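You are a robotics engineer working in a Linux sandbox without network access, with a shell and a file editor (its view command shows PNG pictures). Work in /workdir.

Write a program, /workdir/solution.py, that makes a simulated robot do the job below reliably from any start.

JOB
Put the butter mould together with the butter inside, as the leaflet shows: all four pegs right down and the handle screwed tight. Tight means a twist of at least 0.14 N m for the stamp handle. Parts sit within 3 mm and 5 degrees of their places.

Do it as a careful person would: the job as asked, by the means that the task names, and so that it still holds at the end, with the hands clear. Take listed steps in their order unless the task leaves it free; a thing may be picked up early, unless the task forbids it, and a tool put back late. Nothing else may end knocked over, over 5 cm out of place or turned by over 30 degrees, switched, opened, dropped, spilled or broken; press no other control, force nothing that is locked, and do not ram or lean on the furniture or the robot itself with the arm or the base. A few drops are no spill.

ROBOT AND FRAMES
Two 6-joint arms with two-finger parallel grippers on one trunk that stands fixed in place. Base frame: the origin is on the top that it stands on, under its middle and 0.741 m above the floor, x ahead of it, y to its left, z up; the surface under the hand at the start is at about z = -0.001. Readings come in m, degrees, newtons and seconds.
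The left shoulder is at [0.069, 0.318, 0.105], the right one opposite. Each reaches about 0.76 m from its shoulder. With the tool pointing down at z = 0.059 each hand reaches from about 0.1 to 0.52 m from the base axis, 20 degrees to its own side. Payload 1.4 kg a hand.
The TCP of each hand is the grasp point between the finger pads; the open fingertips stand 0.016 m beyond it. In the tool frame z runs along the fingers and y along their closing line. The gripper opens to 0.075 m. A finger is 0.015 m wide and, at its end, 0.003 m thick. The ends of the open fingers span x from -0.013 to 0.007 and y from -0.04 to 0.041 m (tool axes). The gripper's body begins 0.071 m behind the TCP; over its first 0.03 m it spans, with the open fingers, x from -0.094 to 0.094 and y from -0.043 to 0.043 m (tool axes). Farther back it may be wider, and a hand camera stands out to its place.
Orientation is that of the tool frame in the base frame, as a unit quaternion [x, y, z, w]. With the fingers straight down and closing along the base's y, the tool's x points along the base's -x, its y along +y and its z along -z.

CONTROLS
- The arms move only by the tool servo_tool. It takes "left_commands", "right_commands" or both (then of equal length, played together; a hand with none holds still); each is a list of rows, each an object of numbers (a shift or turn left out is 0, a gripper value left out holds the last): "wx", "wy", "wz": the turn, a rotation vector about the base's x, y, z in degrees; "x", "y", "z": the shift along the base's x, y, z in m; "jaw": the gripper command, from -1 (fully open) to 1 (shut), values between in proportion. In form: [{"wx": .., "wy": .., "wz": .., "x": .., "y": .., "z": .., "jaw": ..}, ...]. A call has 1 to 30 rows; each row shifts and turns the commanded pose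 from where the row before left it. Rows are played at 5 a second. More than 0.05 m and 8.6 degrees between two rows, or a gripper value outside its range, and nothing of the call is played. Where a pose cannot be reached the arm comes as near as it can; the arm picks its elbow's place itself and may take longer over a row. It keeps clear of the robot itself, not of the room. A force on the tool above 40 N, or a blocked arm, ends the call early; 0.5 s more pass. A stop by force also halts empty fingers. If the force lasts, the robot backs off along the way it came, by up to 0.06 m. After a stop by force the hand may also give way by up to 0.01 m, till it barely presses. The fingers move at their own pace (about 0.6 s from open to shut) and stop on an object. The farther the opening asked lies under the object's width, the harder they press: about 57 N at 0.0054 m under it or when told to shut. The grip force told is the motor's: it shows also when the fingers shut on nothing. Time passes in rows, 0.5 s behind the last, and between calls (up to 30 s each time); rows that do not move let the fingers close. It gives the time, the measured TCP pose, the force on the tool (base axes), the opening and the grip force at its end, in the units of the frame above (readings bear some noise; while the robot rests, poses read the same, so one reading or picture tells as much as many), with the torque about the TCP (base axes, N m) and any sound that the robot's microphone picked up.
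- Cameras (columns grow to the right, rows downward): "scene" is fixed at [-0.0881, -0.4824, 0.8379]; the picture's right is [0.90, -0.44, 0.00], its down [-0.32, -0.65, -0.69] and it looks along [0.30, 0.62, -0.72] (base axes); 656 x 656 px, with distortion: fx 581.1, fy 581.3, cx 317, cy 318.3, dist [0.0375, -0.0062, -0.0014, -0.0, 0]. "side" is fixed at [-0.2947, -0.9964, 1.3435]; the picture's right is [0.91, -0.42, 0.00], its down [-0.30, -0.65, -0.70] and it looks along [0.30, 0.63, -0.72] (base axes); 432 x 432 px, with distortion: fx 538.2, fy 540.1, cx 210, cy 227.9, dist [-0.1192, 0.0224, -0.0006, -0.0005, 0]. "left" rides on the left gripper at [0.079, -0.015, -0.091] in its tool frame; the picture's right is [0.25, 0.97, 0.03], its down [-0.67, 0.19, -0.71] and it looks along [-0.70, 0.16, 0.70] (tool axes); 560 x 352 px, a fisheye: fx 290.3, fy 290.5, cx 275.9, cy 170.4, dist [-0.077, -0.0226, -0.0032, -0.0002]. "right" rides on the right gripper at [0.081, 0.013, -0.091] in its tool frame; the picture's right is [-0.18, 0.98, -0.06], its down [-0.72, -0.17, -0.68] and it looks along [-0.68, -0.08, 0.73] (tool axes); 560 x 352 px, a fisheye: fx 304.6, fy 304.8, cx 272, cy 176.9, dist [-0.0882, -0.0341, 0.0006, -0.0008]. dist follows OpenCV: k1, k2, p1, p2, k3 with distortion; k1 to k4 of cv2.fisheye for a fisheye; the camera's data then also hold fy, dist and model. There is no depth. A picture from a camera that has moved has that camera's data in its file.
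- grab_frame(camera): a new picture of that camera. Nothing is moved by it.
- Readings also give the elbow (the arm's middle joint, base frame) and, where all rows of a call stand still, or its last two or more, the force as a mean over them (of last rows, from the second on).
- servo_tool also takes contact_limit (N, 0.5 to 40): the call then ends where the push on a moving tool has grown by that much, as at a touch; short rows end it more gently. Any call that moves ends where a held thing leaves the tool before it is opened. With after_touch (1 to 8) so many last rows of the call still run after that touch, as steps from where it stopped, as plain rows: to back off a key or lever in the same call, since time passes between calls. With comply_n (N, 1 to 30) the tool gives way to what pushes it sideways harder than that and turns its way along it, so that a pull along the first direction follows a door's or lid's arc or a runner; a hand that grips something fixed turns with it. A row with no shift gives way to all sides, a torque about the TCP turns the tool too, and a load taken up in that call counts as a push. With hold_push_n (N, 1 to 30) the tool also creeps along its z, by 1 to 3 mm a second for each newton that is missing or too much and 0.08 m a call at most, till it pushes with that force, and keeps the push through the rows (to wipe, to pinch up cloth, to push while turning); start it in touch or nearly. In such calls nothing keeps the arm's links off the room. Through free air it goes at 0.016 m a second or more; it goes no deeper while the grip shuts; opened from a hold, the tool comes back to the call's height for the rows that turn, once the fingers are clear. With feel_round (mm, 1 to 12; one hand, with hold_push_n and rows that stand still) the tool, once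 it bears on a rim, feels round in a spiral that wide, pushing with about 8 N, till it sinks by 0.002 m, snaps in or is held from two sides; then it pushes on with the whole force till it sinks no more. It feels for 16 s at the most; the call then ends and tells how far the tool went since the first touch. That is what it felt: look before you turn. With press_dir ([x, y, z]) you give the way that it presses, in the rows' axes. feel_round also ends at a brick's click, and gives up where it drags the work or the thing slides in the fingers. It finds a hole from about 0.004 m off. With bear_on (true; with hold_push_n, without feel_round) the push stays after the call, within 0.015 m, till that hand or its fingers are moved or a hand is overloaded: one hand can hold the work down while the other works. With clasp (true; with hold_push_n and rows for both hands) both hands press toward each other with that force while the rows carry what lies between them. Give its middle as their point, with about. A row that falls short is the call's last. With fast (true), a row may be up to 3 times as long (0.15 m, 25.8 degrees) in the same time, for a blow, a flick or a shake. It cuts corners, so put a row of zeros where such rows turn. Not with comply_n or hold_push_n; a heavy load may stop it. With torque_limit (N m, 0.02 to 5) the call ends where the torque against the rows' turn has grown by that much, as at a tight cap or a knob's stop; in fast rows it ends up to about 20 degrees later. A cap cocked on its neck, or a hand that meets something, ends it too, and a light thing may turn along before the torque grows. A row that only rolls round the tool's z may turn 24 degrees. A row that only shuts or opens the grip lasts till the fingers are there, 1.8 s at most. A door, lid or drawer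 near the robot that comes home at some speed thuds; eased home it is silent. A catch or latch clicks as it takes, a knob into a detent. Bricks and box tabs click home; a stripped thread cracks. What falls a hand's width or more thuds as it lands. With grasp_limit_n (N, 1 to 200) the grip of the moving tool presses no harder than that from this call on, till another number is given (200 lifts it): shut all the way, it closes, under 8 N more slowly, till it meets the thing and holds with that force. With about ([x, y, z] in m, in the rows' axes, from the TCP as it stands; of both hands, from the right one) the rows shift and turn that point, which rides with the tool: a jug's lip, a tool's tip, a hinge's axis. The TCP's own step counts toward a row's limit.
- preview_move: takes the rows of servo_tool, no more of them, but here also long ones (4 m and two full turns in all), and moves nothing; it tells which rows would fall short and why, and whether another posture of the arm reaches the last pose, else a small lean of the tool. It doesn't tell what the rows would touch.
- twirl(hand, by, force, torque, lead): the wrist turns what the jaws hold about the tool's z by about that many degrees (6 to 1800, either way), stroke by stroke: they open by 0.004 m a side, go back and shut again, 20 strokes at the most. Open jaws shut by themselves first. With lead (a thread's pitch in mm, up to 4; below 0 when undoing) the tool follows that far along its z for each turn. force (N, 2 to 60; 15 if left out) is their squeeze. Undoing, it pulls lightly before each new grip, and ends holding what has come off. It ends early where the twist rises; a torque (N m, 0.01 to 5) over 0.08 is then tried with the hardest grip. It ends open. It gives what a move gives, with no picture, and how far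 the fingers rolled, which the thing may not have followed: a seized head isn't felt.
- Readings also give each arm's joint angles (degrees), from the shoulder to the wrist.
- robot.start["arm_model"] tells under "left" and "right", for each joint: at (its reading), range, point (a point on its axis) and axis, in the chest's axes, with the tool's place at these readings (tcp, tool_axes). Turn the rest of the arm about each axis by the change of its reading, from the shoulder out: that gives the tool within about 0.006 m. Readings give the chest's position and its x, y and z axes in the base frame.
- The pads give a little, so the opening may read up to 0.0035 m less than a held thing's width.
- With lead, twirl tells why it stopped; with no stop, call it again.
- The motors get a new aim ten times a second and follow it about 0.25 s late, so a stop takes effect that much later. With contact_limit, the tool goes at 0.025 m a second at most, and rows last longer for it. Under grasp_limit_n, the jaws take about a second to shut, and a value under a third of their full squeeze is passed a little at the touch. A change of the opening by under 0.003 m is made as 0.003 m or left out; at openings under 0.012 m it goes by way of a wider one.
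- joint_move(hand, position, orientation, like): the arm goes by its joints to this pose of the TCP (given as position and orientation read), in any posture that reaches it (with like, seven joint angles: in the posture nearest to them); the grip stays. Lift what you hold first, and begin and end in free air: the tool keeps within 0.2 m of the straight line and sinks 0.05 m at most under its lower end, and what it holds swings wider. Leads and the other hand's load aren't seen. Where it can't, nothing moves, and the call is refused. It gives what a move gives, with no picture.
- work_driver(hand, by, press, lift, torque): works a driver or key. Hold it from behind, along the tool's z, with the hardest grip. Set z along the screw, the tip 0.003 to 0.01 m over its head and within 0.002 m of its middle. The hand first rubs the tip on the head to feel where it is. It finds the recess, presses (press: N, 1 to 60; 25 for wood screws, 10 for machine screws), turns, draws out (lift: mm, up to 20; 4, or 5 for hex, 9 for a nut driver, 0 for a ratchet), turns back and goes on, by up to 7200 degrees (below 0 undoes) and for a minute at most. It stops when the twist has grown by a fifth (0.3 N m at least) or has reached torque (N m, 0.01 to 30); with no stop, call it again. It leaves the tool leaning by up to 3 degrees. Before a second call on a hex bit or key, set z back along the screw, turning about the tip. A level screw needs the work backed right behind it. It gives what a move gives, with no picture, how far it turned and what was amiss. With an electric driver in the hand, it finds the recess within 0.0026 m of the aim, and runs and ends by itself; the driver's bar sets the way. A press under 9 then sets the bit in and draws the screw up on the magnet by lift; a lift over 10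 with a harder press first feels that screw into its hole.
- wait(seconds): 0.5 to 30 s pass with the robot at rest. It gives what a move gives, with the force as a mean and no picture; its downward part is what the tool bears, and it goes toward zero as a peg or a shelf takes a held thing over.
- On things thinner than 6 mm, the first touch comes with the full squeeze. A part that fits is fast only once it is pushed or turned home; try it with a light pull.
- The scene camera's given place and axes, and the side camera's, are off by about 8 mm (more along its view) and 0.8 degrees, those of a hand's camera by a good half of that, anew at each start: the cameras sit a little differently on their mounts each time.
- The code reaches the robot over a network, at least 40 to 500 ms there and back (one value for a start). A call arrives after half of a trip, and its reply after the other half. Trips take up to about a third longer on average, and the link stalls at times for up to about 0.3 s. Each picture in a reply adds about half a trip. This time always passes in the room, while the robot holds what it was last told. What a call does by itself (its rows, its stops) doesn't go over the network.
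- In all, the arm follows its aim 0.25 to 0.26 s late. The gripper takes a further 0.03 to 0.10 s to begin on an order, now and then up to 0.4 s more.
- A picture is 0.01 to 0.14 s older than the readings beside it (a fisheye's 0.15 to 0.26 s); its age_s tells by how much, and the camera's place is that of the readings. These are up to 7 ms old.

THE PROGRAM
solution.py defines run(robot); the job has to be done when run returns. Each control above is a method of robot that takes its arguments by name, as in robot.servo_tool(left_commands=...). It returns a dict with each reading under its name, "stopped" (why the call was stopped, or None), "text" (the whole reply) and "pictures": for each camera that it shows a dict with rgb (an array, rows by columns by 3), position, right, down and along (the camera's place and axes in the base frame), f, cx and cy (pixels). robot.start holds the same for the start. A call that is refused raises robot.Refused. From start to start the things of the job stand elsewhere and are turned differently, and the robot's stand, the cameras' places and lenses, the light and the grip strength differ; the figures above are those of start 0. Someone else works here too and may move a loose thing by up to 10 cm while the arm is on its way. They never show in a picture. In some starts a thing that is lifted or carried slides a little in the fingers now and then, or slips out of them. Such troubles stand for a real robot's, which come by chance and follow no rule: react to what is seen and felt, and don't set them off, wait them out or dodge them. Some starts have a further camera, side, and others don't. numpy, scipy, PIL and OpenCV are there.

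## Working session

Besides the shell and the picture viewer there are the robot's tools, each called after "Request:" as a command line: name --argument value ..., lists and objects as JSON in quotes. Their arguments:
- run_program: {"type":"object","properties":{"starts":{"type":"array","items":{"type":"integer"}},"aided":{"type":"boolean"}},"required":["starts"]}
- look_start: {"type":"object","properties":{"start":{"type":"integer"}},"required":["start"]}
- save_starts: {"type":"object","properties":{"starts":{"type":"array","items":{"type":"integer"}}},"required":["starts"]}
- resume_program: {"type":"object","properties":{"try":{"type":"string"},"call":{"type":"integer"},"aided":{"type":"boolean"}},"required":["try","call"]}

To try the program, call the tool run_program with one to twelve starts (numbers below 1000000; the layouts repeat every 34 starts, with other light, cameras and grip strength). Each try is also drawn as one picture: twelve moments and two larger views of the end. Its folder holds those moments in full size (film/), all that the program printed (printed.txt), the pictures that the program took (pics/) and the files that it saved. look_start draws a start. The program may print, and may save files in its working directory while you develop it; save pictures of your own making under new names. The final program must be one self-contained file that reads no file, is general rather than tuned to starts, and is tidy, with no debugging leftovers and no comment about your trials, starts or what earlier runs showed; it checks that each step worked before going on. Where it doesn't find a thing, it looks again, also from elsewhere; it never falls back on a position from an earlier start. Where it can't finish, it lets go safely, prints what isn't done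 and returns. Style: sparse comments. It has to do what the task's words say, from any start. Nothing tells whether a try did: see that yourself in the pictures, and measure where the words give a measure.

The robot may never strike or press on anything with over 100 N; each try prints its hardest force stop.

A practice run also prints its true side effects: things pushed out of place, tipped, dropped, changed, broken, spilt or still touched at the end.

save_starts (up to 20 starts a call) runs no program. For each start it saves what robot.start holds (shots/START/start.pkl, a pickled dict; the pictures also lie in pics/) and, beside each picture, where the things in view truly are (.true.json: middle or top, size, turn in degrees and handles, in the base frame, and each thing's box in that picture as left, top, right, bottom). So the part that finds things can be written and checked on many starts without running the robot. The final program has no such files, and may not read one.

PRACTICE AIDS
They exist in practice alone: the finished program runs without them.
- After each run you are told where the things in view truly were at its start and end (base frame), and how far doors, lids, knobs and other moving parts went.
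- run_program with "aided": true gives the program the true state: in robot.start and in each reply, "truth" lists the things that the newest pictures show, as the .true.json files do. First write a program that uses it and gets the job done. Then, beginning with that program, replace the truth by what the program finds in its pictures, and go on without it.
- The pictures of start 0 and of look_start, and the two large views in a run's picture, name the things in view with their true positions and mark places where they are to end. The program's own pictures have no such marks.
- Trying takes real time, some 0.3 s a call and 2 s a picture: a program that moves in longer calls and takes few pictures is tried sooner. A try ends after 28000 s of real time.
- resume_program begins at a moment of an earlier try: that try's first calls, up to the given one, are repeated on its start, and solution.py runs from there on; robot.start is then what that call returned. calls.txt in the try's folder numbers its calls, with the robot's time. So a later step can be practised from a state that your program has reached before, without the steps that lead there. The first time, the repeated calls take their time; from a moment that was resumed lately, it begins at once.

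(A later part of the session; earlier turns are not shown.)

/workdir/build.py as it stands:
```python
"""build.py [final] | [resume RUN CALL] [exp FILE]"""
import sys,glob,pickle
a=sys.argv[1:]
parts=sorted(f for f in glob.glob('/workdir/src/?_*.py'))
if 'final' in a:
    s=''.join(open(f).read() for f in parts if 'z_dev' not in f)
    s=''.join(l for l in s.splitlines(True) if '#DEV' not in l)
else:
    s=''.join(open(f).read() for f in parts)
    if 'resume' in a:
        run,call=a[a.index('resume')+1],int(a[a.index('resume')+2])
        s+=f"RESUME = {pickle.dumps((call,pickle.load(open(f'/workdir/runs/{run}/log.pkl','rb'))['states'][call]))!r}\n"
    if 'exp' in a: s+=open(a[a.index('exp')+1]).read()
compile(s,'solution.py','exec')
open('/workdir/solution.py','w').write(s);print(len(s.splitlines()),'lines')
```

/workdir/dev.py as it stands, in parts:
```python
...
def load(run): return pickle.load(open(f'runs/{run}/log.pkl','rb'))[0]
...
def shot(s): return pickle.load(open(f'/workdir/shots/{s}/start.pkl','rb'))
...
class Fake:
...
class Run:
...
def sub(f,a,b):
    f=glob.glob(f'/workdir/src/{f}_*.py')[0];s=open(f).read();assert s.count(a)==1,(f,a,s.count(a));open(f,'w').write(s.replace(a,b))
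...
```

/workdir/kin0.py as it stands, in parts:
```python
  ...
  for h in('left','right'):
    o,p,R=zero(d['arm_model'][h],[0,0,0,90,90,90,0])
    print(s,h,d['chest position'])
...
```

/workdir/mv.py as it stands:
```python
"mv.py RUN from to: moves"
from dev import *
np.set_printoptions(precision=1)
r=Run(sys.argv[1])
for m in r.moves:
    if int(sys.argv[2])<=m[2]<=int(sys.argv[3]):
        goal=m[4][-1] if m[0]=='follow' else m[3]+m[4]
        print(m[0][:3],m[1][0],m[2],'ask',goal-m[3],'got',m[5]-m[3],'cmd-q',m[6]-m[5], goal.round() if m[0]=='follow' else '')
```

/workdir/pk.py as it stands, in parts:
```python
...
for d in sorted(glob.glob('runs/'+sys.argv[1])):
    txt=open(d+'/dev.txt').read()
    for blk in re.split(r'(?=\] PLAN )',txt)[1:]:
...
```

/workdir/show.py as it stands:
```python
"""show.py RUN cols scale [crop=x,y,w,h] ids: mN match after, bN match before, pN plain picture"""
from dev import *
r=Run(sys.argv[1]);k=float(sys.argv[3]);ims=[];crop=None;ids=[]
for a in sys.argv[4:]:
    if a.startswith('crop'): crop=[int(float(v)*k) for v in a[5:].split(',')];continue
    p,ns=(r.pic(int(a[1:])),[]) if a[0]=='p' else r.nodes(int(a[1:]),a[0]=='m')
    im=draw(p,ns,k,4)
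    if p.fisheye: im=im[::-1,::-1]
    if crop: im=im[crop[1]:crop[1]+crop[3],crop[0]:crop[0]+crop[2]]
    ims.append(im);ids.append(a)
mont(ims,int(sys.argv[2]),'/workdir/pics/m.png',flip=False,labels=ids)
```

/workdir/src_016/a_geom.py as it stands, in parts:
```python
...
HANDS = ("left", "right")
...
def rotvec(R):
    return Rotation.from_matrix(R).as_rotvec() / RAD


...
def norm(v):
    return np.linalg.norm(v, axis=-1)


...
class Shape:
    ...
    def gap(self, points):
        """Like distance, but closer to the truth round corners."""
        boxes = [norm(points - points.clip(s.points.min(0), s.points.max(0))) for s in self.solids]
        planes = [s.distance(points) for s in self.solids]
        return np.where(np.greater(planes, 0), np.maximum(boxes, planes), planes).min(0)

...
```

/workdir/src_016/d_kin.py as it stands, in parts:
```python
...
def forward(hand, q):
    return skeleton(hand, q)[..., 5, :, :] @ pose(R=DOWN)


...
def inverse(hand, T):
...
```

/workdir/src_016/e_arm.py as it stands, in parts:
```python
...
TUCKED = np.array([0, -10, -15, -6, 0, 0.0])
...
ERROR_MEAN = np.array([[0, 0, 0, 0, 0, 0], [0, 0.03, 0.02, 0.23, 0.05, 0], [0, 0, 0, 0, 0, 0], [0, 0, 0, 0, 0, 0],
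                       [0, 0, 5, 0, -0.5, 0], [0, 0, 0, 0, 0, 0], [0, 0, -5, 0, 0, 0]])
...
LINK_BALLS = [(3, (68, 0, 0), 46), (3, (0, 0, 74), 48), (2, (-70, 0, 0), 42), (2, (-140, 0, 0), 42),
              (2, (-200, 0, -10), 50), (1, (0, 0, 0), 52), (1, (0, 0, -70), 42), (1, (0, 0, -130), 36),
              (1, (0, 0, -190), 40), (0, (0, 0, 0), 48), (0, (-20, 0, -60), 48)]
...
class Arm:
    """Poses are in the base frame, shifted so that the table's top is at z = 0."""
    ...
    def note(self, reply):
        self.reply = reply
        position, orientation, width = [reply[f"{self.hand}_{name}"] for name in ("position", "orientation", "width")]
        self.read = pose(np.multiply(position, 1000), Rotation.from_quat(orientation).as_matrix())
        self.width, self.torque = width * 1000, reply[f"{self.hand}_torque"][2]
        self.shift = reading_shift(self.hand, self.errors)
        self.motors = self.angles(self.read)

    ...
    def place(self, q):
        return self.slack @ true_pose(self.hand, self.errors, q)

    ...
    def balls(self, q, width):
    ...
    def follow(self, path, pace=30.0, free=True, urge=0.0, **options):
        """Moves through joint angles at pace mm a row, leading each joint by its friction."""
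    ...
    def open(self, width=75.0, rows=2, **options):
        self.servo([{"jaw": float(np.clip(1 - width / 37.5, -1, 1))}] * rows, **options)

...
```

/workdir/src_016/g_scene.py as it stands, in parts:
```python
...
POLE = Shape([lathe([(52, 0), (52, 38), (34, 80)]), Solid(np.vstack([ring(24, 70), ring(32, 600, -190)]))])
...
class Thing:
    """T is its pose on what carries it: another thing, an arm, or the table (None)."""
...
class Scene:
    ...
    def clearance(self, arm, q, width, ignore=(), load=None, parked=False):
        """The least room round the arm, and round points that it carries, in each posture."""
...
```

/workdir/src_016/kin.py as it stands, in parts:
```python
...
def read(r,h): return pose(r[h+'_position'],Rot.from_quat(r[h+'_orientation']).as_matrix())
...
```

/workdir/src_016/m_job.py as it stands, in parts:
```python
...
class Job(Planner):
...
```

View /workdir/pics/m.png

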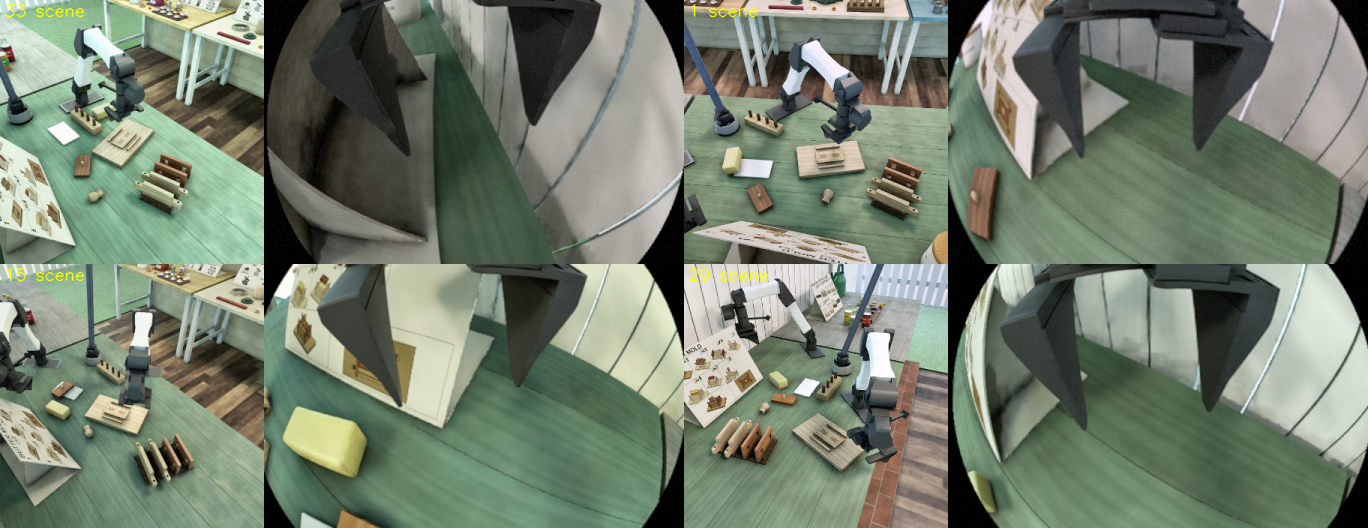

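```bash
cd /workdir && cat >> dev.py <<'EOF'
def job_at(r,call):
    "a Job as at the last checkpoint before a call"
    s=int(r.dir.split('start')[-1]);job=Job(Fake(shot(s%34)));S=r.states[max(c for c in r.states if c<=call)]
    for a,d in zip(job.arms,S["arms"]): vars(a).update(d);a.note(a.reply)
    job.tuned=[a for a in job.arms if a.hand in S["tuned"]];job.things=[Thing(k,T) for k,T,*_ in S["things"]]
    for t,(_,_,p,more) in zip(job.things,S["things"]):
        vars(t).update(more);t.parent=None if p==-1 else job.arms[HANDS.index(p)] if p in HANDS else job.things[p]
        if p in HANDS: t.parent.held=t
    job.board=next(t for t in job.things if t.kind=="board");return job
EOF
cat > t35.py <<'EOF'
from dev import *
np.set_printoptions(precision=0)
for s in (1,16,20,24,26):
    r=Run(f'016_start{s}');last=-9
    for l in open(r.dir+'/dev.txt'):
        if "robot's body" in l:
            c=int(l[1:].split()[0])
            if c-last<9: continue
            last=c;m=min((m for m in r.moves if m[2]>=c),key=lambda m:m[2]);job=job_at(r,c);a=job.arms[HANDS.index(m[1])]
            C,R=a.balls(m[5][None],40);d=POLE.gap(C[0])-R;h=slice(0,-len(LINK_BALLS))
            own=norm(C[0,h,None]-C[0,None,-5:])-R[h,None]-R[-5:]
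            print(s,c,m[1],'q',m[5],'goal',m[4][-1] if m[0]=='follow' else '','tcp',a.place(m[5])[:3,3],'pole %.0f b%d'%(d.min(),d.argmin()),'own %.0f'%own.min(),np.unravel_index(own.argmin(),own.shape)[0],np.unravel_index(own.argmin(),own.shape)[1],'sh',a.shift)
print(shot(0)['arm_model']['left'])
EOF
python3 t35.py | cut -c1-900
```

```text
1 304 left q [-89. -14.  26. -26.  -1.   6.] goal [-96. -19.  31. -27.  -1.   0.] tcp [ 56.  95. 131.] pole 34 b29 own 51 36 2 sh [-17.   2.   0.]
16 947 left q [-73. -42.  59. -54.   8.  11.] goal [-73. -42.  62. -57.   8.  11.] tcp [133. 104.  79.] pole 97 b0 own 9 36 3 sh [ 5.  1. -2.]
16 960 left q [-72. -48.  60. -53.   7.  16.] goal [-75. -47.  61. -56.  10.  11.] tcp [130. 108.  87.] pole 100 b0 own 13 36 3 sh [ 5.  1. -2.]
20 395 left q [-97. -26.  54.  -6.  42. -58.] goal  tcp [189. 229. 139.] pole 72 b37 own -13 29 3 sh [-16.  -1.   7.]
20 405 left q [-88. -27.  56. -10.  36. -47.] goal  tcp [182. 258. 115.] pole 86 b37 own -15 29 3 sh [-16.  -1.   7.]
24 752 left q [-52. -37.  50. -10.   4. -59.] goal [-38. -25.  46. -17.   1. 148.] tcp [152. 256.  84.] pole 170 b10 own -1 7 3 sh [13.  6. -1.]
26 497 right q [ 44. -48.  53. -19. -14. -44.] goal [ 44. -47.  56. -22. -13. -44.] tcp [ 141. -235.   84.] pole 180 b36 own 4 11 3 sh [ 0. -2.  2.]
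26 515 right q [ 46. -46.  53. -20. -14. -46.] goal [ 44. -47.  56. -22. -13. -44.] tcp [ 141. -231.   80.] pole 176 b36 own 5 11 3 sh [ 0. -2.  2.]
26 533 right q [ 47. -46.  52. -20. -14. -47.] goal [ 45. -47.  55. -22. -13. -45.] tcp [ 140. -228.   83.] pole 173 b36 own 7 11 3 sh [ 0. -2.  2.]
26 552 right q [ 46. -47.  54. -21. -14. -45.] goal [ 46. -47.  55. -22. -14. -46.] tcp [ 143. -231.   78.] pole 176 b36 own 5 11 3 sh [ 0. -2.  2.]
26 582 right q [ -3. -22.  36.  -5.   5. -24.] goal [ -6. -25.  39.  -4.   5. -25.] tcp [ 160. -274.  129.] pole 206 b47 own 18 0 3 sh [ 0. -2.  2.]
{'at': [-62.21, 21.67, 0.0, 80.79, 77.24, 90.56, -61.55], 'range': [[-148.0, 173.0], [-88.0, 118.0], [0.0, 0.0], [2.0, 175.0], [-88.0, 88.0], [2.0, 178.0], [-118.0, 118.0]], 'point': [[0.06, 0.3, -0.0409], [0.0693, 0.3177, 0.0], [0.0693, 0.3177, 0.0], [0.1148, 0.4039, 0.2454], [0.2324, 0.627, 0.2511], [0.251, 0.6623, 0.1773], [0.2323, 0.6277, 0.1418]], 'axis': [[0.0, 0.0, -1.0], [-0.8847, 0.4662, 0.0], [0.0, 0.0, 0.0], [-0.8847, 0.4662, 0.0], [-0.8847, 0.4662, 0.0], [0.4662, 0.8846, 0.0053], [0.0061, -0.0093, 0.9999]], 'slides': [False, False, False, False, False, False, False], 'tcp': [0.1875, 0.6284, 0.0111], 'tool_axes': [[-0.9999, -0.0115, 0.006], [-0.0114, 0.9999, 0.0093], [-0.0061, 0.0093, -0.9999]]}
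```

```bash
cd /workdir && cat > e3.py <<'EOF'


def experiment(robot):
    rng = np.random.default_rng(int(abs(robot.start["left_force"][0] * 977 + robot.start["right_force"][2] * 131 + robot.start["left_position"][0] * 1e4)))
    job, out = Job(robot), []
    arm = job.arms[0 if robot.start["left_position"][1] > 0.35 else 1]
    arm.follow([TUCKED + arm.q * (1, 0, 0, 0, 0, 1)])
    arm.follow([TUCKED + (-20 * arm.outward, 0, 0, -8, 0, 0)])
    q0 = inverse(arm.hand, arm.command)
    for width in (75, 25):
        arm.open(width, 4)
        for k in range(330):
            while True:
                q = rng.uniform((-125, -65, -30, -70, -50, -112), (0, 45, 80, -5, 50, 112)) * (arm.outward, 1, 1, 1, 1, 1)
                T = forward(arm.hand, q)
                if 30 < T[2, 3] < 330 and T[2, 2] < -0.45 and job.clearance(arm, q[None], width)[0] < (0 if k % 2 else 25) and (k % 3 or norm(T[:2, 3]) < 130):
                    break
            a = q.copy()
            a[:3] = np.clip(q[0], -50, 50), max(q[1], -5), min(q[2], 10)
            Q = np.vstack([q0, (q0 + a) / 2, np.linspace(a, q, 29)])
            P = forward(arm.hand, Q)
            rows = [dict(zip(("x", "y", "z", "wx", "wy", "wz"), np.r_[(B - A)[:3, 3] / 1000, rotvec(B[:3, :3] @ A[:3, :3].T)].tolist())) for A, B in zip(P, P[1:])]
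            try:
                text = robot.r.preview_move(**{arm.hand + "_commands": rows})["text"]
            except robot.Refused as e:
                text = "REFUSED " + str(e)
            out.append((arm.hand, width, Q, text))
    pickle.dump((out, arm.mount), open("prev.pkl", "wb"))
EOF
python3 build.py exp e3.py
```

```text
1996 lines
```

Request:
run_program --starts '[0,5]' --aided true

```text
start 0: the program ran to its end; ended at 65 s after 665 calls; force stops 0; side effects: none; picture: runs/017_start0/film.png
truly, at the start (base frame, m): mould board middle [0.268, 0.194, 0.014], turned -89.0 degrees; long side middle [0.319, 0.52, 0.041], turned 111.0 degrees; long side middle [0.367, 0.538, 0.041], turned 111.0 degrees; end piece middle [0.221, 0.483, 0.041], turned 111.0 degrees; end piece middle [0.27, 0.501, 0.041], turned 111.0 degrees; peg middle [0.206, 0.018, 0.039], turned -68.0 degrees; peg middle [0.205, -0.028, 0.039], turned 38.0 degrees; peg middle [0.204, -0.074, 0.039], turned -95.0 degrees; peg middle [0.203, -0.12, 0.039], turned 65.0 degrees; butter block middle [0.036, -0.106, 0.021], turned -159.0 degrees; butter stamp middle [0.42, 0.095, 0.015], turned -37.0 degrees; stamp handle middle [0.417, 0.309, 0.015], turned -112.0 degrees; slotted holder middle [0.294, 0.511, 0.01], turned -69.0 degrees; butter tile middle [0.363, -0.056, 0.003], turned -106.0 degrees; peg holder middle [0.205, -0.051, 0.017], turned -91.0 degrees; leaflet middle [0.652, 0.075, 0.132], turned -93.0 degrees
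truly, at the end (base frame, m): mould board middle [0.268, 0.194, 0.014], turned -89.0 degrees; long side middle [0.319, 0.52, 0.041], turned 111.0 degrees; long side middle [0.367, 0.538, 0.041], turned 111.0 degrees; end piece middle [0.221, 0.483, 0.041], turned 111.0 degrees; end piece middle [0.27, 0.501, 0.041], turned 111.0 degrees; peg middle [0.206, 0.018, 0.039], turned -68.0 degrees; peg middle [0.205, -0.028, 0.039], turned 38.0 degrees; peg middle [0.204, -0.074, 0.039], turned -95.0 degrees; peg middle [0.203, -0.12, 0.039], turned 65.0 degrees; butter block middle [0.036, -0.106, 0.021], turned -159.0 degrees; butter stamp middle [0.42, 0.095, 0.015], turned -37.0 degrees; stamp handle middle [0.417, 0.309, 0.015], turned -112.0 degrees; butter tile middle [0.363, -0.056, 0.003], turned -106.0 degrees; peg holder middle [0.205, -0.051, 0.017], turned -91.0 degrees; leaflet middle [0.652, 0.075, 0.132], turned -93.0 degrees; slotted holder middle [0.294, 0.511, 0.01], turned -69.0 degrees

start 5: the program ran to its end; ended at 281 s after 665 calls; force stops 0; side effects: none; picture: runs/017_start5/film.png
truly, at the start (base frame, m): mould board middle [0.22, -0.23, 0.01], turned 86.0 degrees; long side middle [0.358, 0.042, 0.037], turned 102.0 degrees; long side middle [0.433, 0.065, 0.037], turned 101.0 degrees; end piece middle [0.279, 0.035, 0.037], turned 101.0 degrees; end piece middle [0.33, 0.045, 0.037], turned 101.0 degrees; peg middle [0.188, -0.466, 0.035], turned -159.0 degrees; peg middle [0.156, -0.499, 0.035], turned -51.0 degrees; peg middle [0.125, -0.533, 0.035], turned -47.0 degrees; peg middle [0.093, -0.566, 0.035], turned -11.0 degrees; butter block middle [0.442, -0.499, 0.021], turned -59.0 degrees; butter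 stamp middle [0.437, -0.307, 0.011], turned 171.0 degrees; stamp handle middle [0.468, -0.154, 0.011], turned -140.0 degrees; leaflet middle [0.652, -0.296, 0.128], turned -96.0 degrees; butter tile middle [0.355, -0.52, -0.001], turned -95.0 degrees; slotted holder middle [0.356, 0.05, 0.006], turned -79.0 degrees; peg holder middle [0.14, -0.516, 0.013], turned -134.0 degrees
truly, at the end (base frame, m): mould board middle [0.22, -0.23, 0.01], turned 86.0 degrees; long side middle [0.358, 0.042, 0.037], turned 102.0 degrees; long side middle [0.433, 0.065, 0.037], turned 101.0 degrees; end piece middle [0.279, 0.035, 0.037], turned 101.0 degrees; end piece middle [0.33, 0.045, 0.037], turned 101.0 degrees; peg middle [0.188, -0.466, 0.035], turned -159.0 degrees; peg middle [0.156, -0.499, 0.035], turned -51.0 degrees; peg middle [0.125, -0.533, 0.035], turned -47.0 degrees; peg middle [0.093, -0.566, 0.035], turned -11.0 degrees; butter block middle [0.442, -0.499, 0.021], turned -59.0 degrees; butter stamp middle [0.437, -0.307, 0.011], turned 171.0 degrees; stamp handle middle [0.468, -0.154, 0.011], turned -140.0 degrees; slotted holder middle [0.356, 0.05, 0.006], turned -79.0 degrees; lid middle [0.74, 0.171, 0.121], turned -42.0 degrees; stoneware jar middle [0.74, 0.171, 0.056], turned -42.0 degrees; leaflet middle [0.652, -0.296, 0.128], turned -96.0 degrees
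```

```bash
cd /workdir && cat > t36.py <<'EOF'
from dev import *
import re,collections
for s in (0,5):
    out,m=pickle.load(open(f'runs/017_start{s}/prev.pkl','rb'))
    print(out[0][0],collections.Counter(re.sub(r'[-\d.]+','#',w)[:60] for o in out for w in re.findall(r'\(row \d+: ([^;]*)',o[3]) or [o[3][:40]]).most_common(7))
for o in out[:5]: print(o[3][:420])
EOF
python3 t36.py
```

```text
left [("the arm would meet the robot's body", 512), ('every row is in reach', 133), ('the arm would meet the other arm', 15)]
right [("the arm would meet the robot's body", 516), ('every row is in reach', 128), ('the arm would meet the other arm', 16)]
right hand would fall short: row 21, 22, 23, 24, 25, 26, 27, 28, 29, 30 (row 21: the arm would meet the robot's body; short by 0.009 m and 1.0 degrees; no clear posture reaches the last pose from here; it does with the tool turned by [20.0, 9.0, -20.0] degrees about the base axes)
every row is in reach
every row is in reach
right hand would fall short: row 29, 30 (row 29: the arm would meet the robot's body; short by 0.007 m and 1.0 degrees; no clear posture reaches the last pose from here; it does with the tool turned by [-3.0, 11.0, 10.0] degrees about the base axes)
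right hand would fall short: row 20, 21, 22, 23, 24, 25, 26, 27, 28, 29, 30 (row 20: the arm would meet the robot's body; short by 0.011 m and 2.0 degrees; no clear posture reaches the last pose from here)
```

```bash
cd /workdir && cat > t37.py <<'EOF'
from dev import *
import re,collections
np.set_printoptions(precision=0)
DATA=[]
for s in (0,5):
    out,m=pickle.load(open(f'runs/017_start{s}/prev.pkl','rb'))
    a=Arm(Fake(shot(s)),out[0][0]);a.errors=0*ERROR_MEAN;a.mount=m
    for h,w,Q,t in out:
        k=re.search(r'\(row (\d+): the arm would meet the (\w+)',t)
        n=int(k[1]) if k else 31
        DATA.append((a,w,Q[2:n+1],bool(k and k[2]=='robot')))
if __name__=='__main__':
  G=collections.defaultdict(list)
  for a,w,Q,hit in DATA:
    if hit and len(Q)>1:
        C,R=a.balls(Q[-2:].mean(0)[None],w);d=POLE.gap(C[0])-R;h=slice(0,-len(LINK_BALLS))
        own=norm(C[0,h,None]-C[0,None,-5:])-R[h,None]-R[-5:];i,j=np.unravel_index(own.argmin(),own.shape)
        if d.min()-20<own.min(): G['pole',int(d.argmin())%13 if d.argmin()<26 else int(d.argmin())].append(d.min())
        else: G['own',int(i%13 if i<26 else i),int(j),w].append(own.min())
  for k in sorted(G):
    if len(G[k])>7: print(k,len(G[k]),np.percentile(G[k],[0,10,50,90,100]))
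EOF
python3 t37.py
```

```text
('own', 9, 3, 75) 9 [-10.  -8.  -1.   5.  12.]
('own', 10, 3, 75) 16 [-9. -5.  0.  2.  3.]
('own', 11, 3, 75) 24 [-4. -2.  4. 33. 42.]
('own', 26, 3, 25) 15 [-24. -19.  -7.  13.  20.]
('own', 28, 3, 25) 14 [-16. -14.  -8.   8.  30.]
('own', 31, 3, 25) 14 [-25. -22. -13.   6.  11.]
('own', 36, 2, 25) 41 [-22. -16.  -9.   2.  10.]
('own', 36, 2, 75) 28 [-21. -17. -10.  -1.  20.]
('own', 36, 3, 25) 43 [-18. -15.  -5.   5.  17.]
('own', 36, 3, 75) 34 [-17. -15. -10.   2.  14.]
('pole', 0) 104 [-11.  -2.   2.   8.  53.]
('pole', 1) 25 [-6. -1.  4.  8. 15.]
('pole', 2) 12 [-7. -6. -2.  4.  5.]
('pole', 4) 11 [-3. -2.  2.  7. 11.]
('pole', 7) 13 [-2. -1.  2. 10. 37.]
('pole', 8) 8 [-8. -3.  1.  6.  8.]
('pole', 9) 9 [-11.  -9.  -2.   2.   3.]
('pole', 10) 95 [-10.  -4.   1.   6.  84.]
('pole', 11) 15 [-4. -3.  7. 53. 96.]
('pole', 26) 21 [-28. -24. -10.  -1.   7.]
('pole', 28) 25 [-35. -22.  -9.  -1.   6.]
('pole', 29) 40 [-29. -23. -11.   1.  57.]
('pole', 31) 34 [-21. -17.  -6.  11.  37.]
('pole', 33) 17 [-14.  -7.  -2.   6.   9.]
('pole', 35) 19 [-27. -24. -13.  -8.   0.]
('pole', 36) 148 [-23. -14.  -5.   4.  94.]
('pole', 37) 58 [-24. -20. -10.  16.  41.]
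('pole', 38) 22 [-7. -5.  0.  4.  7.]
('pole', 39) 14 [-16. -16.  -8.  -4.  86.]
```

```bash
cd /workdir && cat > t38.py <<'EOF'
__name__='x';exec(open('t37.py').read())
L=[]
for a,w,Q,hit in DATA:
    if hit and len(Q)>1:
        q=Q[-1];C,R=a.balls(q[None],w);d=POLE.gap(C[0])-R;h=slice(0,-len(LINK_BALLS))
        own=norm(C[0,h,None]-C[0,None,-5:])-R[h,None]-R[-5:];i,j=np.unravel_index(own.argmin(),own.shape)
        if min(d.min(),own.min())>9: L.append((d.min()<own.min(),'%s w%d %s tcp %s pole %.0f b%d %s own %.0f %d/%d'%(a.hand[0],w,q,forward(a.hand,q)[:3,3],d.min(),d.argmin(),C[0,d.argmin()],own.min(),i,j)))
print(len(L))
for l in sorted(L)[::2]: print(l[1])
EOF
python3 t38.py
```

```text
51
l w25 [ -91.  -38.   77.  -57.   41. -111.] tcp [198. 141.  49.] pole 81 b37 [ 57. 126. 160.] own 9 33/3
l w25 [-52. -17.  44. -18. -10.  27.] tcp [ 90. 184.  72.] pole 134 b3 [ 94. 165.  69.] own 34 20/3
l w25 [-64.  11.  35. -13.   0.  31.] tcp [ 91. 182.  48.] pole 83 b26 [102. 102.  98.] own 54 15/3
l w25 [-76. -43.  70. -67.  38.  -5.] tcp [208. 149.  58.] pole 115 b29 [129. 103. 129.] own 14 36/3
l w25 [-98.  -8.  45.  -6.   4. -87.] tcp [103. 199.  66.] pole 19 b37 [ 28.  65. 171.] own 16 8/3
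l w75 [-25.  11.  53. -32.  36. -17.] tcp [187. 360.  22.] pole 206 b47 [ 60. 300.  45.] own 12 36/3
l w75 [-44.  -4.  43. -18. -27.  22.] tcp [ 80. 156.  75.] pole 88 b1 [ 70. 116.  74.] own 35 24/3
l w75 [-56.  -5.  40. -13. -29. -90.] tcp [105. 159.  53.] pole 93 b23 [114.  65. 120.] own 38 11/3
l w75 [-67.  -4.  43. -12. -13. -59.] tcp [ 98. 207.  54.] pole 90 b23 [112.  94.  76.] own 9 7/3
l w75 [-84.   3.  48. -17. -28.  65.] tcp [-41. 179.  59.] pole 30 b37 [ 87.  49. 119.] own 25 22/3
r w25 [ 104.  -28.   47.   -9.  -11. -103.] tcp [  25. -192.   72.] pole 52 b37 [  13. -105.  231.] own 16 26/3
r w25 [ 80.  10.  47. -15.  27. -14.] tcp [ -11. -214.   60.] pole 34 b37 [102. -53.  94.] own 23 26/3
r w25 [ 87.  -1.  46. -16.  -9.  46.] tcp [ 121. -212.   48.] pole 27 b37 [ 74. -46. 141.] own 22 28/3
r w75 [ 24.  13.  52. -30.  21. -46.] tcp [ 101. -184.    6.] pole 128 b13 [ 107. -148.  -10.] own 25 11/3
r w75 [ 37.   4.  57. -37.  46. -36.] tcp [  62. -127.   41.] pole 53 b13 [ 63. -87.  46.] own 33 26/3
r w75 [ 64. -58.  70. -65. -25.   4.] tcp [ 213. -152.   82.] pole 148 b24 [ 141. -141.  102.] own 9 36/3
r w75 [ 80. -23.  46. -18.  22. -10.] tcp [  11. -185.   87.] pole 60 b23 [ 17. -87. 148.] own 18 36/2
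l w25 [-88.  31.  -2. -58.  26. 107.] tcp [ 111. -227.   59.] pole 81 b39 [ 71. -39. 299.] own 247 33/0
l w75 [-67.  32.  13. -68. -46.  89.] tcp [  90. -160.   49.] pole 78 b24 [109. -88.  61.] own 238 33/0
l w75 [-76.  18.   5.  -5. -15.  33.] tcp [ 55.  47. 108.] pole 13 b0 [ 25.  21. 100.] own 120 36/0
l w75 [-90.  28.   2. -59. -13. -16.] tcp [  35. -165.   36.] pole 18 b36 [ 63. -45.  75.] own 244 33/0
r w25 [ 82.  18.  47. -19. -23.  66.] tcp [ 173. -221.   26.] pole 12 b37 [ 95. -49.  58.] own 36 28/3
r w75 [ 53. -28.  69. -52.  49. -82.] tcp [ 25. -91.  76.] pole 26 b13 [ 37. -53.  82.] own 37 26/3
r w75 [ 78.  13.  47. -24. -23.  59.] tcp [ 181. -214.   21.] pole 37 b37 [116. -42.  80.] own 38 24/3
r w75 [ 84.  19.  31.  -9.  13. -45.] tcp [   8. -157.   54.] pole 9 b31 [ 59. -53.  61.] own 53 2/3
r w75 [ 85.  33. -13. -35.  17.  90.] tcp [ 93. 178.  65.] pole 82 b23 [ 23. 113. 130.] own 233 33/0
```

```bash
cd /workdir && cat > t38.py <<'EOF'
__name__='x';exec(open('t37.py').read())
from scipy.optimize import differential_evolution
OK=[];BAD=[]
for a,w,Q,hit in DATA:
    if len(Q)<2: continue
    C,R=a.balls(Q,w);C=C*(1,a.outward,1);h=slice(0,-len(LINK_BALLS))
    own=(norm(C[-1,h,None]-C[-1,None,-5:])-R[h,None]-R[-5:]).min();d=(POLE.gap(C[-1])-R).min()
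    OK.append(C[[-2-hit if len(Q)>2 else 0,len(Q)//2],:-5])
    if hit and min(own,d)>9: BAD.append(C[-1,:-5])
OK=np.vstack(OK);BAD=np.array(BAD);R=R[:-5].copy();R[26:32]-=10
def g(C,p): 
    C=np.dstack([C[...,0],abs(C[...,1]),C[...,2]]);return (norm(C-p[:3])-R-p[3]).min(1)
def f(p): return (1/(1+np.exp((g(OK,p)+8)/3))).sum()*.5+(1/(1+np.exp((8-g(BAD,p))/3))).sum()
for it in range(2):
    r=differential_evolution(f,[(-50,150),(0,320),(-60,200),(10,140)],maxiter=40,seed=0,polish=False)
    print(r.x,'explained',(g(BAD,r.x)<8).sum(),'of',len(BAD),'violated',(g(OK,r.x)<-8).sum());BAD=BAD[g(BAD,r.x)>8]
EOF
python3 t38.py 2>&1 | grep -v Warn; cat t31.py | head; python3 t31.py 016_start26 73 82 l; python3 t31.py 016_start22 126 136 l;  python3 mv.py 016_start26 73 76
```

```text
[ 61. 226.  29.  48.] explained 49 of 51 violated 2
[150. 267. -49.  55.] explained 1 of 2 violated 0
from dev import *
np.set_printoptions(precision=1)
r=Run(sys.argv[1])
for m in r.moves:
    if int(sys.argv[2])<=m[2]<=int(sys.argv[3]) and m[0]=='follow' and m[1][0]==sys.argv[4]:
        P=np.vstack([m[3],m[4]]);d=np.diff(P,axis=0);run=np.zeros(6)
        for x in d:
            x=x*(abs(x)>.02);run=np.where(x*run<0,0,run)+x
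        print(m[2],m[5].round(),'surplus',np.where(abs(run)>1.6,m[6]-m[5]-np.sign(run)*(LAG+PLAY),np.nan),m[8])
73 [-13.   5.   6.  -7. -40. 110.] surplus [-0.   0.2 -0.5  0.2 -0.1 -0.2] ()
75 [ 45.  -6. -10.  -7. -11.  29.] surplus [-0.4  1.   0.9  nan -0.7  0.7] (32,)
76 [ 67. -11. -15.  -8.  -0.  -3.] surplus [-0.   0.9  0.2  nan  0.   0. ] (22,)
126 [  5.   4.  20. -25.  -0. -83.] surplus [ nan -0.4 -0.3  0.   nan  nan] (6.0, False)
130 [-135.  -49.   17.   -8.   46.  -11.] surplus [ 0.4 -1.1 -0.9  nan -0.8  0.7] (32,)
131 [-107.  -34.   21.   -6.   35.  -62.] surplus [-0.  -0.   0.2 -0.4 -0.   0. ] (22,)
133 [-117.  -48.   27.   -9.   38.  -97.] surplus [-1.   0.6  0.   1.   1.2  0.7] (32,)
135 [-113.  -33.   32.  -16.   23.  -66.] surplus [-0.1 -0.3  0.1  0.   0.2  0.1] (32,)
fol l 73 ask [ 52.8  21.9 -23.3  30.5 -61.4 138.7] got [ 52.8  21.6 -22.7  30.3 -61.3 138.9] cmd-q [ 0.6  1.2 -1.4  0.9 -0.9  0.5] [-13.   6.   5.  -6. -40. 110.]
fol l 75 ask [  78.2  -15.2  -21.     0.5   39.7 -110. ] got [ 57.8 -11.5 -15.6  -1.   28.9 -80.7] cmd-q [ 0.2 -0.1 -0.  -0.   0.1 -0. ] [ 65. -10. -15.  -6.   0.   0.]
fol l 76 ask [ 20.4  -3.8  -5.4   1.4  10.8 -29.3] got [ 22.5  -4.7  -5.6  -0.2  10.4 -32.1] cmd-q [ 0.5 -0.1 -0.7  2.4  0.8 -0.6] [ 65. -10. -15.  -6.   0.   0.]
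```

```bash
cd /workdir && sed -n '/PLAN end/,/RESULT end/p' runs/016_start16/dev.txt | grep -v "CHECK\| push \|look" | sed 's/ m[0-9]*\]/]/' | cut -c1-200 | head -24; grep "RESULT long" runs/016_start16/dev.txt | cut -c1-200;  grep "pecked" runs/016_start16/dev.txt | sed -n '22,28p' | cut -c1-200
```

```text
[140 389s p45] PLAN end piece left tilt -0 cost 1.0 direct
[142 393s p46] part 0.89/101 c0.86 err [ 1.1  0.5 -0.1]
[144 395s p47] part 0.80/124 c0.83 err [ 1.1  0.2 -0.1]
[152 409s p47] gripped 11.4 53.8 [ 2.2 -0.4 -1.9 -0.7 -0.1 -0.2]
[162 430s p50] settled [-41.1   1.8   2.3   0.2   0.   -0.1] true [-102.     1.8   52. ] t0 err [ 0.1  0.1 -2.4]
[170 443s p50] settled [-37.9  -0.    2.   -0.1  -0.5   0.1] 
[175 450s p51] pecked [-32.4  -1.3   2.3  -0.1   0.9   0.1] [ 0.  -0.3  1. ] [0.6, -1.8, 2.1] true [-93.   -0.4  52. ] t1 err [-0.1  0.9 -2.4]
[180 457s p52] settled [-34.4  -0.    2.4  -0.2  -0.7   0. ] true [-96.    0.7  52. ] t0 err [-0.2  0.6 -2.5]
[188 469s p52] settled [-35.8   0.9   2.2  -0.2  -0.2  -0.1] 
[197 482s p53] pecked [-33.4  -0.3   2.4  -0.1   1.2  -0.3] [ 0.  -0.1  2.7] [0.9, -3.0, 7.6] true [-93.   -0.4  52. ] t1 err [ 0.7 -0.1 -2.4]
[202 489s p54] settled [-33.8  -0.1   2.4  -0.2  -0.7   0.4] true [-95.    0.7  52. ] t0 err [ 0.1  0.7 -2.5]
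[210 502s p54] settled [-35.4   1.2   2.3  -0.    0.    0.1] 
[215 508s p55] pecked [-32.6   0.2   2.3  -0.1   1.1  -0.1] [ 0.  -0.9  0.3] [1.6, -0.8, 6.7] true [-93.    0.6  52. ] t1 err [ 0.   0.4 -2.4]
[220 515s p56] settled [-34.7  -0.2   2.6  -0.2  -0.7  -0.2] true [-96.    0.7  52. ] t0 err [ 0.1  0.8 -2.6]
[228 528s p56] settled [-36.    0.8   2.4  -0.2   0.1   0.1] 
[237 541s p57] pecked [-34.2  -0.5   2.4  -0.2   1.2  -0.1] [0.  0.3 0.8] [0.5, -4.1, 7.5] true [-94.   -0.4  52. ] t1 err [ 0.5  0.  -2.5]
[242 548s p58] settled [-34.5  -0.6   2.1  -0.1  -0.1   0.2] true [-95.   -0.3  52. ] t0 err [ 0.5  0.2 -2.2]
[250 561s p58] settled [-35.7   1.3   2.4  -0.3   1.5   0.1] 
[259 575s p59] pecked [-34.8   0.9   2.2  -0.2   1.3   0. ] [ 0.  -1.7  2. ] [0.9, -2.3, 8.7] true [-95.    1.7  52. ] t2 err [ 0.   0.7 -2.2]
[264 582s p60] settled [-35.    0.7   1.9  -0.2   0.5   0.3] true [-96.    1.7  52. ] t1 err [-0.3  0.9 -2. ]
[272 594s p60] settled [-36.3   1.5   1.9   0.1   1.9  -0. ] 
[281 608s p61] pecked [-35.1   1.    2.3  -0.2   1.5  -0.1] [0.  1.5 3.4] [1.2, -1.6, 10.2] true [-95.    1.7  52. ] t2 err [ 0.2  0.5 -2.4]
[286 616s p62] settled [-35.3   0.9   2.6  -0.1  -0.3   0. ] true [-96.    1.7  52. ] t0 err [ 0.5  0.8 -2.7]
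[294 628s p62] settled [-36.2   1.7   2.4  -0.1   0.1   0. ] 
[110 338s p38 m178] RESULT long side True 0.81/149 c0.71 [ 0.5 -0.3  0.4  0.4  0.1 -0.1] true [  1.4 -37.   52. ] t0 err [ 0.8  0.2 -0.4]
[140 389s p45 m185] RESULT long side True 0.89/147 c0.66 [-0.  -1.1  0.6  0.3  0.3 -0.4] true [ 1.6 36.  52. ] t0 err [ 1.5  0.5 -0.6]
[595 1105s p98 m238] pecked [33.8  6.7  4.3  3.4 -0.8  0.7] [0.  5.2 2.5] [2.4, 2.4, 14.1] true [95.1  3.3 52. ] t0 err [ 0.7 -1.5 -4.3]
[617 1139s p100 m240] pecked [34.2  4.5  4.1  0.4 -0.5  0.3] [0.  7.4 6. ] [-1.1, 0.9, 12.1] true [95.1  4.3 52. ] t0 err [ 0.2  0.1 -4.2]
[635 1166s p102 m242] pecked [34.   7.6  4.6  2.9 -0.9  0.3] [0.  3.1 1.1] [0.5, 1.7, 8.9] true [95.1  4.3 52. ] t0 err [ 0.6 -1.6 -4.7]
[655 1198s p106 m246] pecked [29.6  1.   3.1  0.4  0.1 -0. ] [0.  1.1 2.8] [1.5, 4.0, 8.0] true [91.   0.4 52. ] t0 err [ 0.3 -0.3 -3.2]
[696 1267s p113 m253] pecked [ 0.3  1.  29.7  0.9  0.4  2.6] [-0.5  0.4  0. ] [-4.7, 3.4, 1.6] true [-75.6 -35.7  97. ] t2 err [ 1.3  1.5 -0.7]
[710 1287s p115 m255] pecked [-1.4  0.3 21.9  1.7 -0.9 -2.8] [0.8 0.5 0. ] [-3.2, 1.7, -1.3] true [-76.7 -37.7  90. ] t3 err [2.3 0.4 0.1]
[745 1354s p122 m262] pecked [ 1.   0.2 23.3  1.1  1.1  2.2] [-1.1  0.2  0. ] [-3.4, -5.2, -4.0] true [-76.4  36.3  90. ] t3 err [-1.7  1.  -1.2]
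```

```bash
cd /workdir && grep -n "look" runs/016_start16/dev.txt | grep " p49 \| p50 \| p48 " | cut -c1-230; python3 show.py 016_start16 2 1.25 m190 p50
```

```text
83:[156 420s p48 m188] look 0.90 slack [-0.  -0.1  0.1  0.1  0.   0. ] | board 0.90/193 c0.67 [-1.1 -0.4 -0.   0.   0.  -0.3] | end piece 0.91/100 c0.75 [-0.8 -0.  -0.   0.   0.3 -0.1]
84:[158 425s p49 m189] look 0.91 slack [-0.2  0.1 -0.3 -0.1  0.1 -0.1] | board 0.93/227 c0.59 [ 0.1 -0.2  0.   0.  -0.   0.2] | end piece 0.87/116 c0.66 [ 0.2 -0.  -1.2 -0.5  0.4 -0.1]
85:[162 430s p50 m190] look 0.94 slack [-0.1  0.2  0.4 -0.2 -0.1  0. ] | board 0.95/227 c0.62 [ 0.2 -0.1 -0.  -0.  -0.  -0. ] | end piece 0.87/115 c0.61 [-0.1  0.  -0.3  0.1  0.  -0.1]
```

View /workdir/pics/m.png

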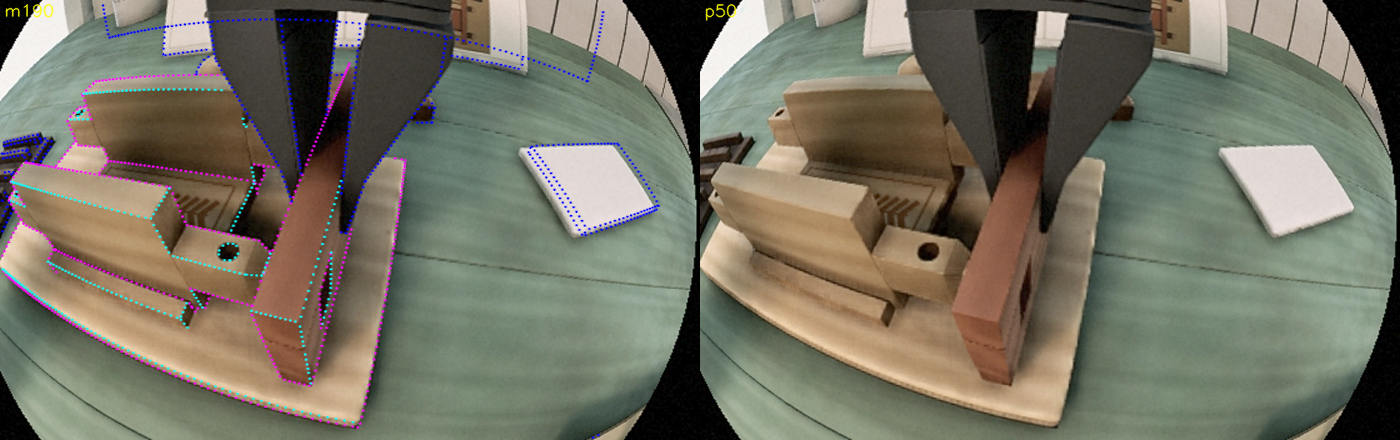

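```bash
cd /workdir && for s in 17 24 29; do echo == $s; sed -n '/CREEP.* [12]\.[0-9 ]\]$/,$p' runs/016_start$s/dev.txt | sed -n '/PLAN end/,$p' | grep -v "CHECK\|find\|slide\| push " | sed 's/ m[0-9]*\]/]/; s/slack [^|]*|//' | cut -c1-215 | head -13; done
```

```text
== 17
[644 1665s p145] PLAN end piece left tilt -0 cost 6.5 direct
[647 1679s p146] look 0.91  board 0.92/92 c0.49 [ 0.6 -3.2 -0.  -0.   0.  -0.3]
[647 1679s p146] part 0.78/54 c0.78 err [ 0.2  1.4 -0.1]
[649 1682s p147] look 0.88  board 0.90/44 c0.24 [-0.1  0.2  0.  -0.   0.  -0.1]
[649 1682s p147] part 0.85/62 c0.84 err [ 0.2  1.4 -0.1]
[654 1695s p147] gripped 11.4 58.9 [-0.1  0.   0.8 -0.1 -0.4 -0. ]
[674 1804s p147] SAYS servo_tool ['stopped in row 14 (left hand): the held thing left the tool; the commanded pose is now the measured one'] stopped in row 14 (left hand): the held thing left the tool; the commanded
[674 1804s p147] LOST end piece
[682 1827s p150] PLAN end piece left tilt -0 cost 5.3 direct
[685 1844s p150] SAYS servo_tool ["left hand out of reach, approached as far as the arm can: row 6 (row 6: the arm would meet the robot's body; short by 0.005 m and 1.0 degrees)"] None
[686 1846s p150] SAYS servo_tool ["left hand out of reach, approached as far as the arm can: row 3 (row 3: the arm would meet the robot's body; short by 0.016 m and 5.0 degrees)"] None
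[686 1846s p150] TROUBLE the arm is stopped on its way
[686 1846s p150] PLAN end piece left tilt -0 cost 5.3 direct
== 24
[695 1657s p151] PLAN end piece left tilt -0 cost 5.1 direct
[697 1662s p152] look 0.87  board 0.78/79 c0.81 [-0.4  1.7  0.   0.   0.  -0.2]
[697 1662s p152] part 0.84/79 c0.95 err [-3.7  3.7 -0.1]
[699 1665s p153] look 0.89  board 0.83/106 c0.60 [-0.1 -0.6  0.   0.  -0.  -0.1]
[699 1665s p153] part 0.90/85 c0.95 err [-3.3  3.1 -0.1]
[702 1673s p153] gripped 11.2 53.2 [ 0.7  0.4 -1.2 -0.  -0.  -0. ]
[706 1685s p153] pushed [ -1.1  -2.5  -1.1  -1.3  -1.3 169.2]
[711 1693s p154] look 0.89  board 0.80/65 c0.83 [-0.5 -0.1 -0.   0.   0.  -2.3] | end piece 0.88/81 c0.94 [ 3.  -4.2 -0.1 -1.9  0.4 -6.8]
[711 1693s p154] RESULT end piece False 0.88/81 c0.94 [ 4.2  0.3 -0.1 -0.4 -1.9 -6.8] true [64.  0. 52.] t1 err [-0.2 -0.6  0.1]
[714 1698s p156] look 0.91  board 0.91/133 c0.90 [-0.8 -0.8 -0.   0.   0.   0.2] | end piece 0.89/86 c0.94 [-0.4 -3.5  0.6 -2.6 -0.7 -0.1]
[714 1698s p156] RESULT end piece False 0.89/86 c0.94 [ 7.7 -0.4  0.6  0.2 -4.5 -6.9] true [64.  0. 52.] t1 err [-2.2  0.4 -0.5]
[717 1701s p158] look 0.92  board 0.92/176 c0.69 [-0.8  0.9  0.   0.   0.  -0.1] | end piece 0.90/86 c0.95 [-0.6  2.6 -0.7  2.5  0.1  0. ]
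[717 1701s p158] RESULT end piece False 0.90/86 c0.95 [ 5.  -0.7 -0.3  0.3 -2.  -6.9] true [64.  0. 52.] t1 err [-1.   0.8  0.2]
== 29
[636 1424s p150] PLAN end piece left tilt -0 cost 5.6 direct
[640 1436s p151] look 0.90  board 0.86/53 c0.72 [ 1.5 -0.9  0.   0.  -0.   0.3]
[640 1436s p151] part 0.89/66 c0.85 err [-1.8 -2.6 -0.1]
[642 1439s p152] look 0.88  board 0.84/59 c0.71 [ 0.1 -0.2  0.  -0.   0.  -0.1]
[642 1439s p152] part 0.88/73 c0.86 err [-1.9 -2.5 -0.1]
[645 1445s p152] gripped 11.3 57.0 [ 1.1  0.5  0.2 -0.3  0.1  0. ]
[646 1447s p152] pushed [-0.7 -0.   1.6 -0.  -0.5  0.1]
[651 1454s p153] look 0.90  board 0.84/60 c0.62 [-0.2  0.7 -0.   0.   0.  -0.1] | end piece 0.91/77 c0.96 [-0.4 -4.6  0.4 -4.6  0.3  0.1]
[651 1454s p153] RESULT end piece False 0.91/77 c0.96 [ 4.6 -0.9  0.4 -0.3 -4.6  0.1] true [-62.2  -0.7  52. ] t0 err [-3.2 -0.  -0.4]
[654 1459s p155] look 0.91  board 0.91/101 c0.89 [-1.  -0.7  0.   0.  -0.   0.1] | end piece 0.88/64 c0.97 [ 0.1  5.6  0.2  4.9 -0.5 -0.1]
[654 1459s p155] RESULT end piece True 0.88/64 c0.97 [-1.1 -0.7  0.2  0.2  0.2  0.1] true [-62.2  -0.7  52. ] t0 err [-0.3  0.1 -0.3]
[658 1471s p157] look 0.89  board 0.89/180 c0.79 [ 1.4  3.1 -0.   0.  -0.   0.1] | end piece 0.84/77 c0.96 [-0.8 -0.3  0.2 -0.1 -0.1 -0.2]
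[658 1471s p157] RESULT end piece True 0.84/77 c0.96 [ 0.3 -0.8  0.2  0.1 -0.1 -0.2] true [61.5 -1.1 52. ] t0 err [ 0.2 -0.2 -0.3]
```

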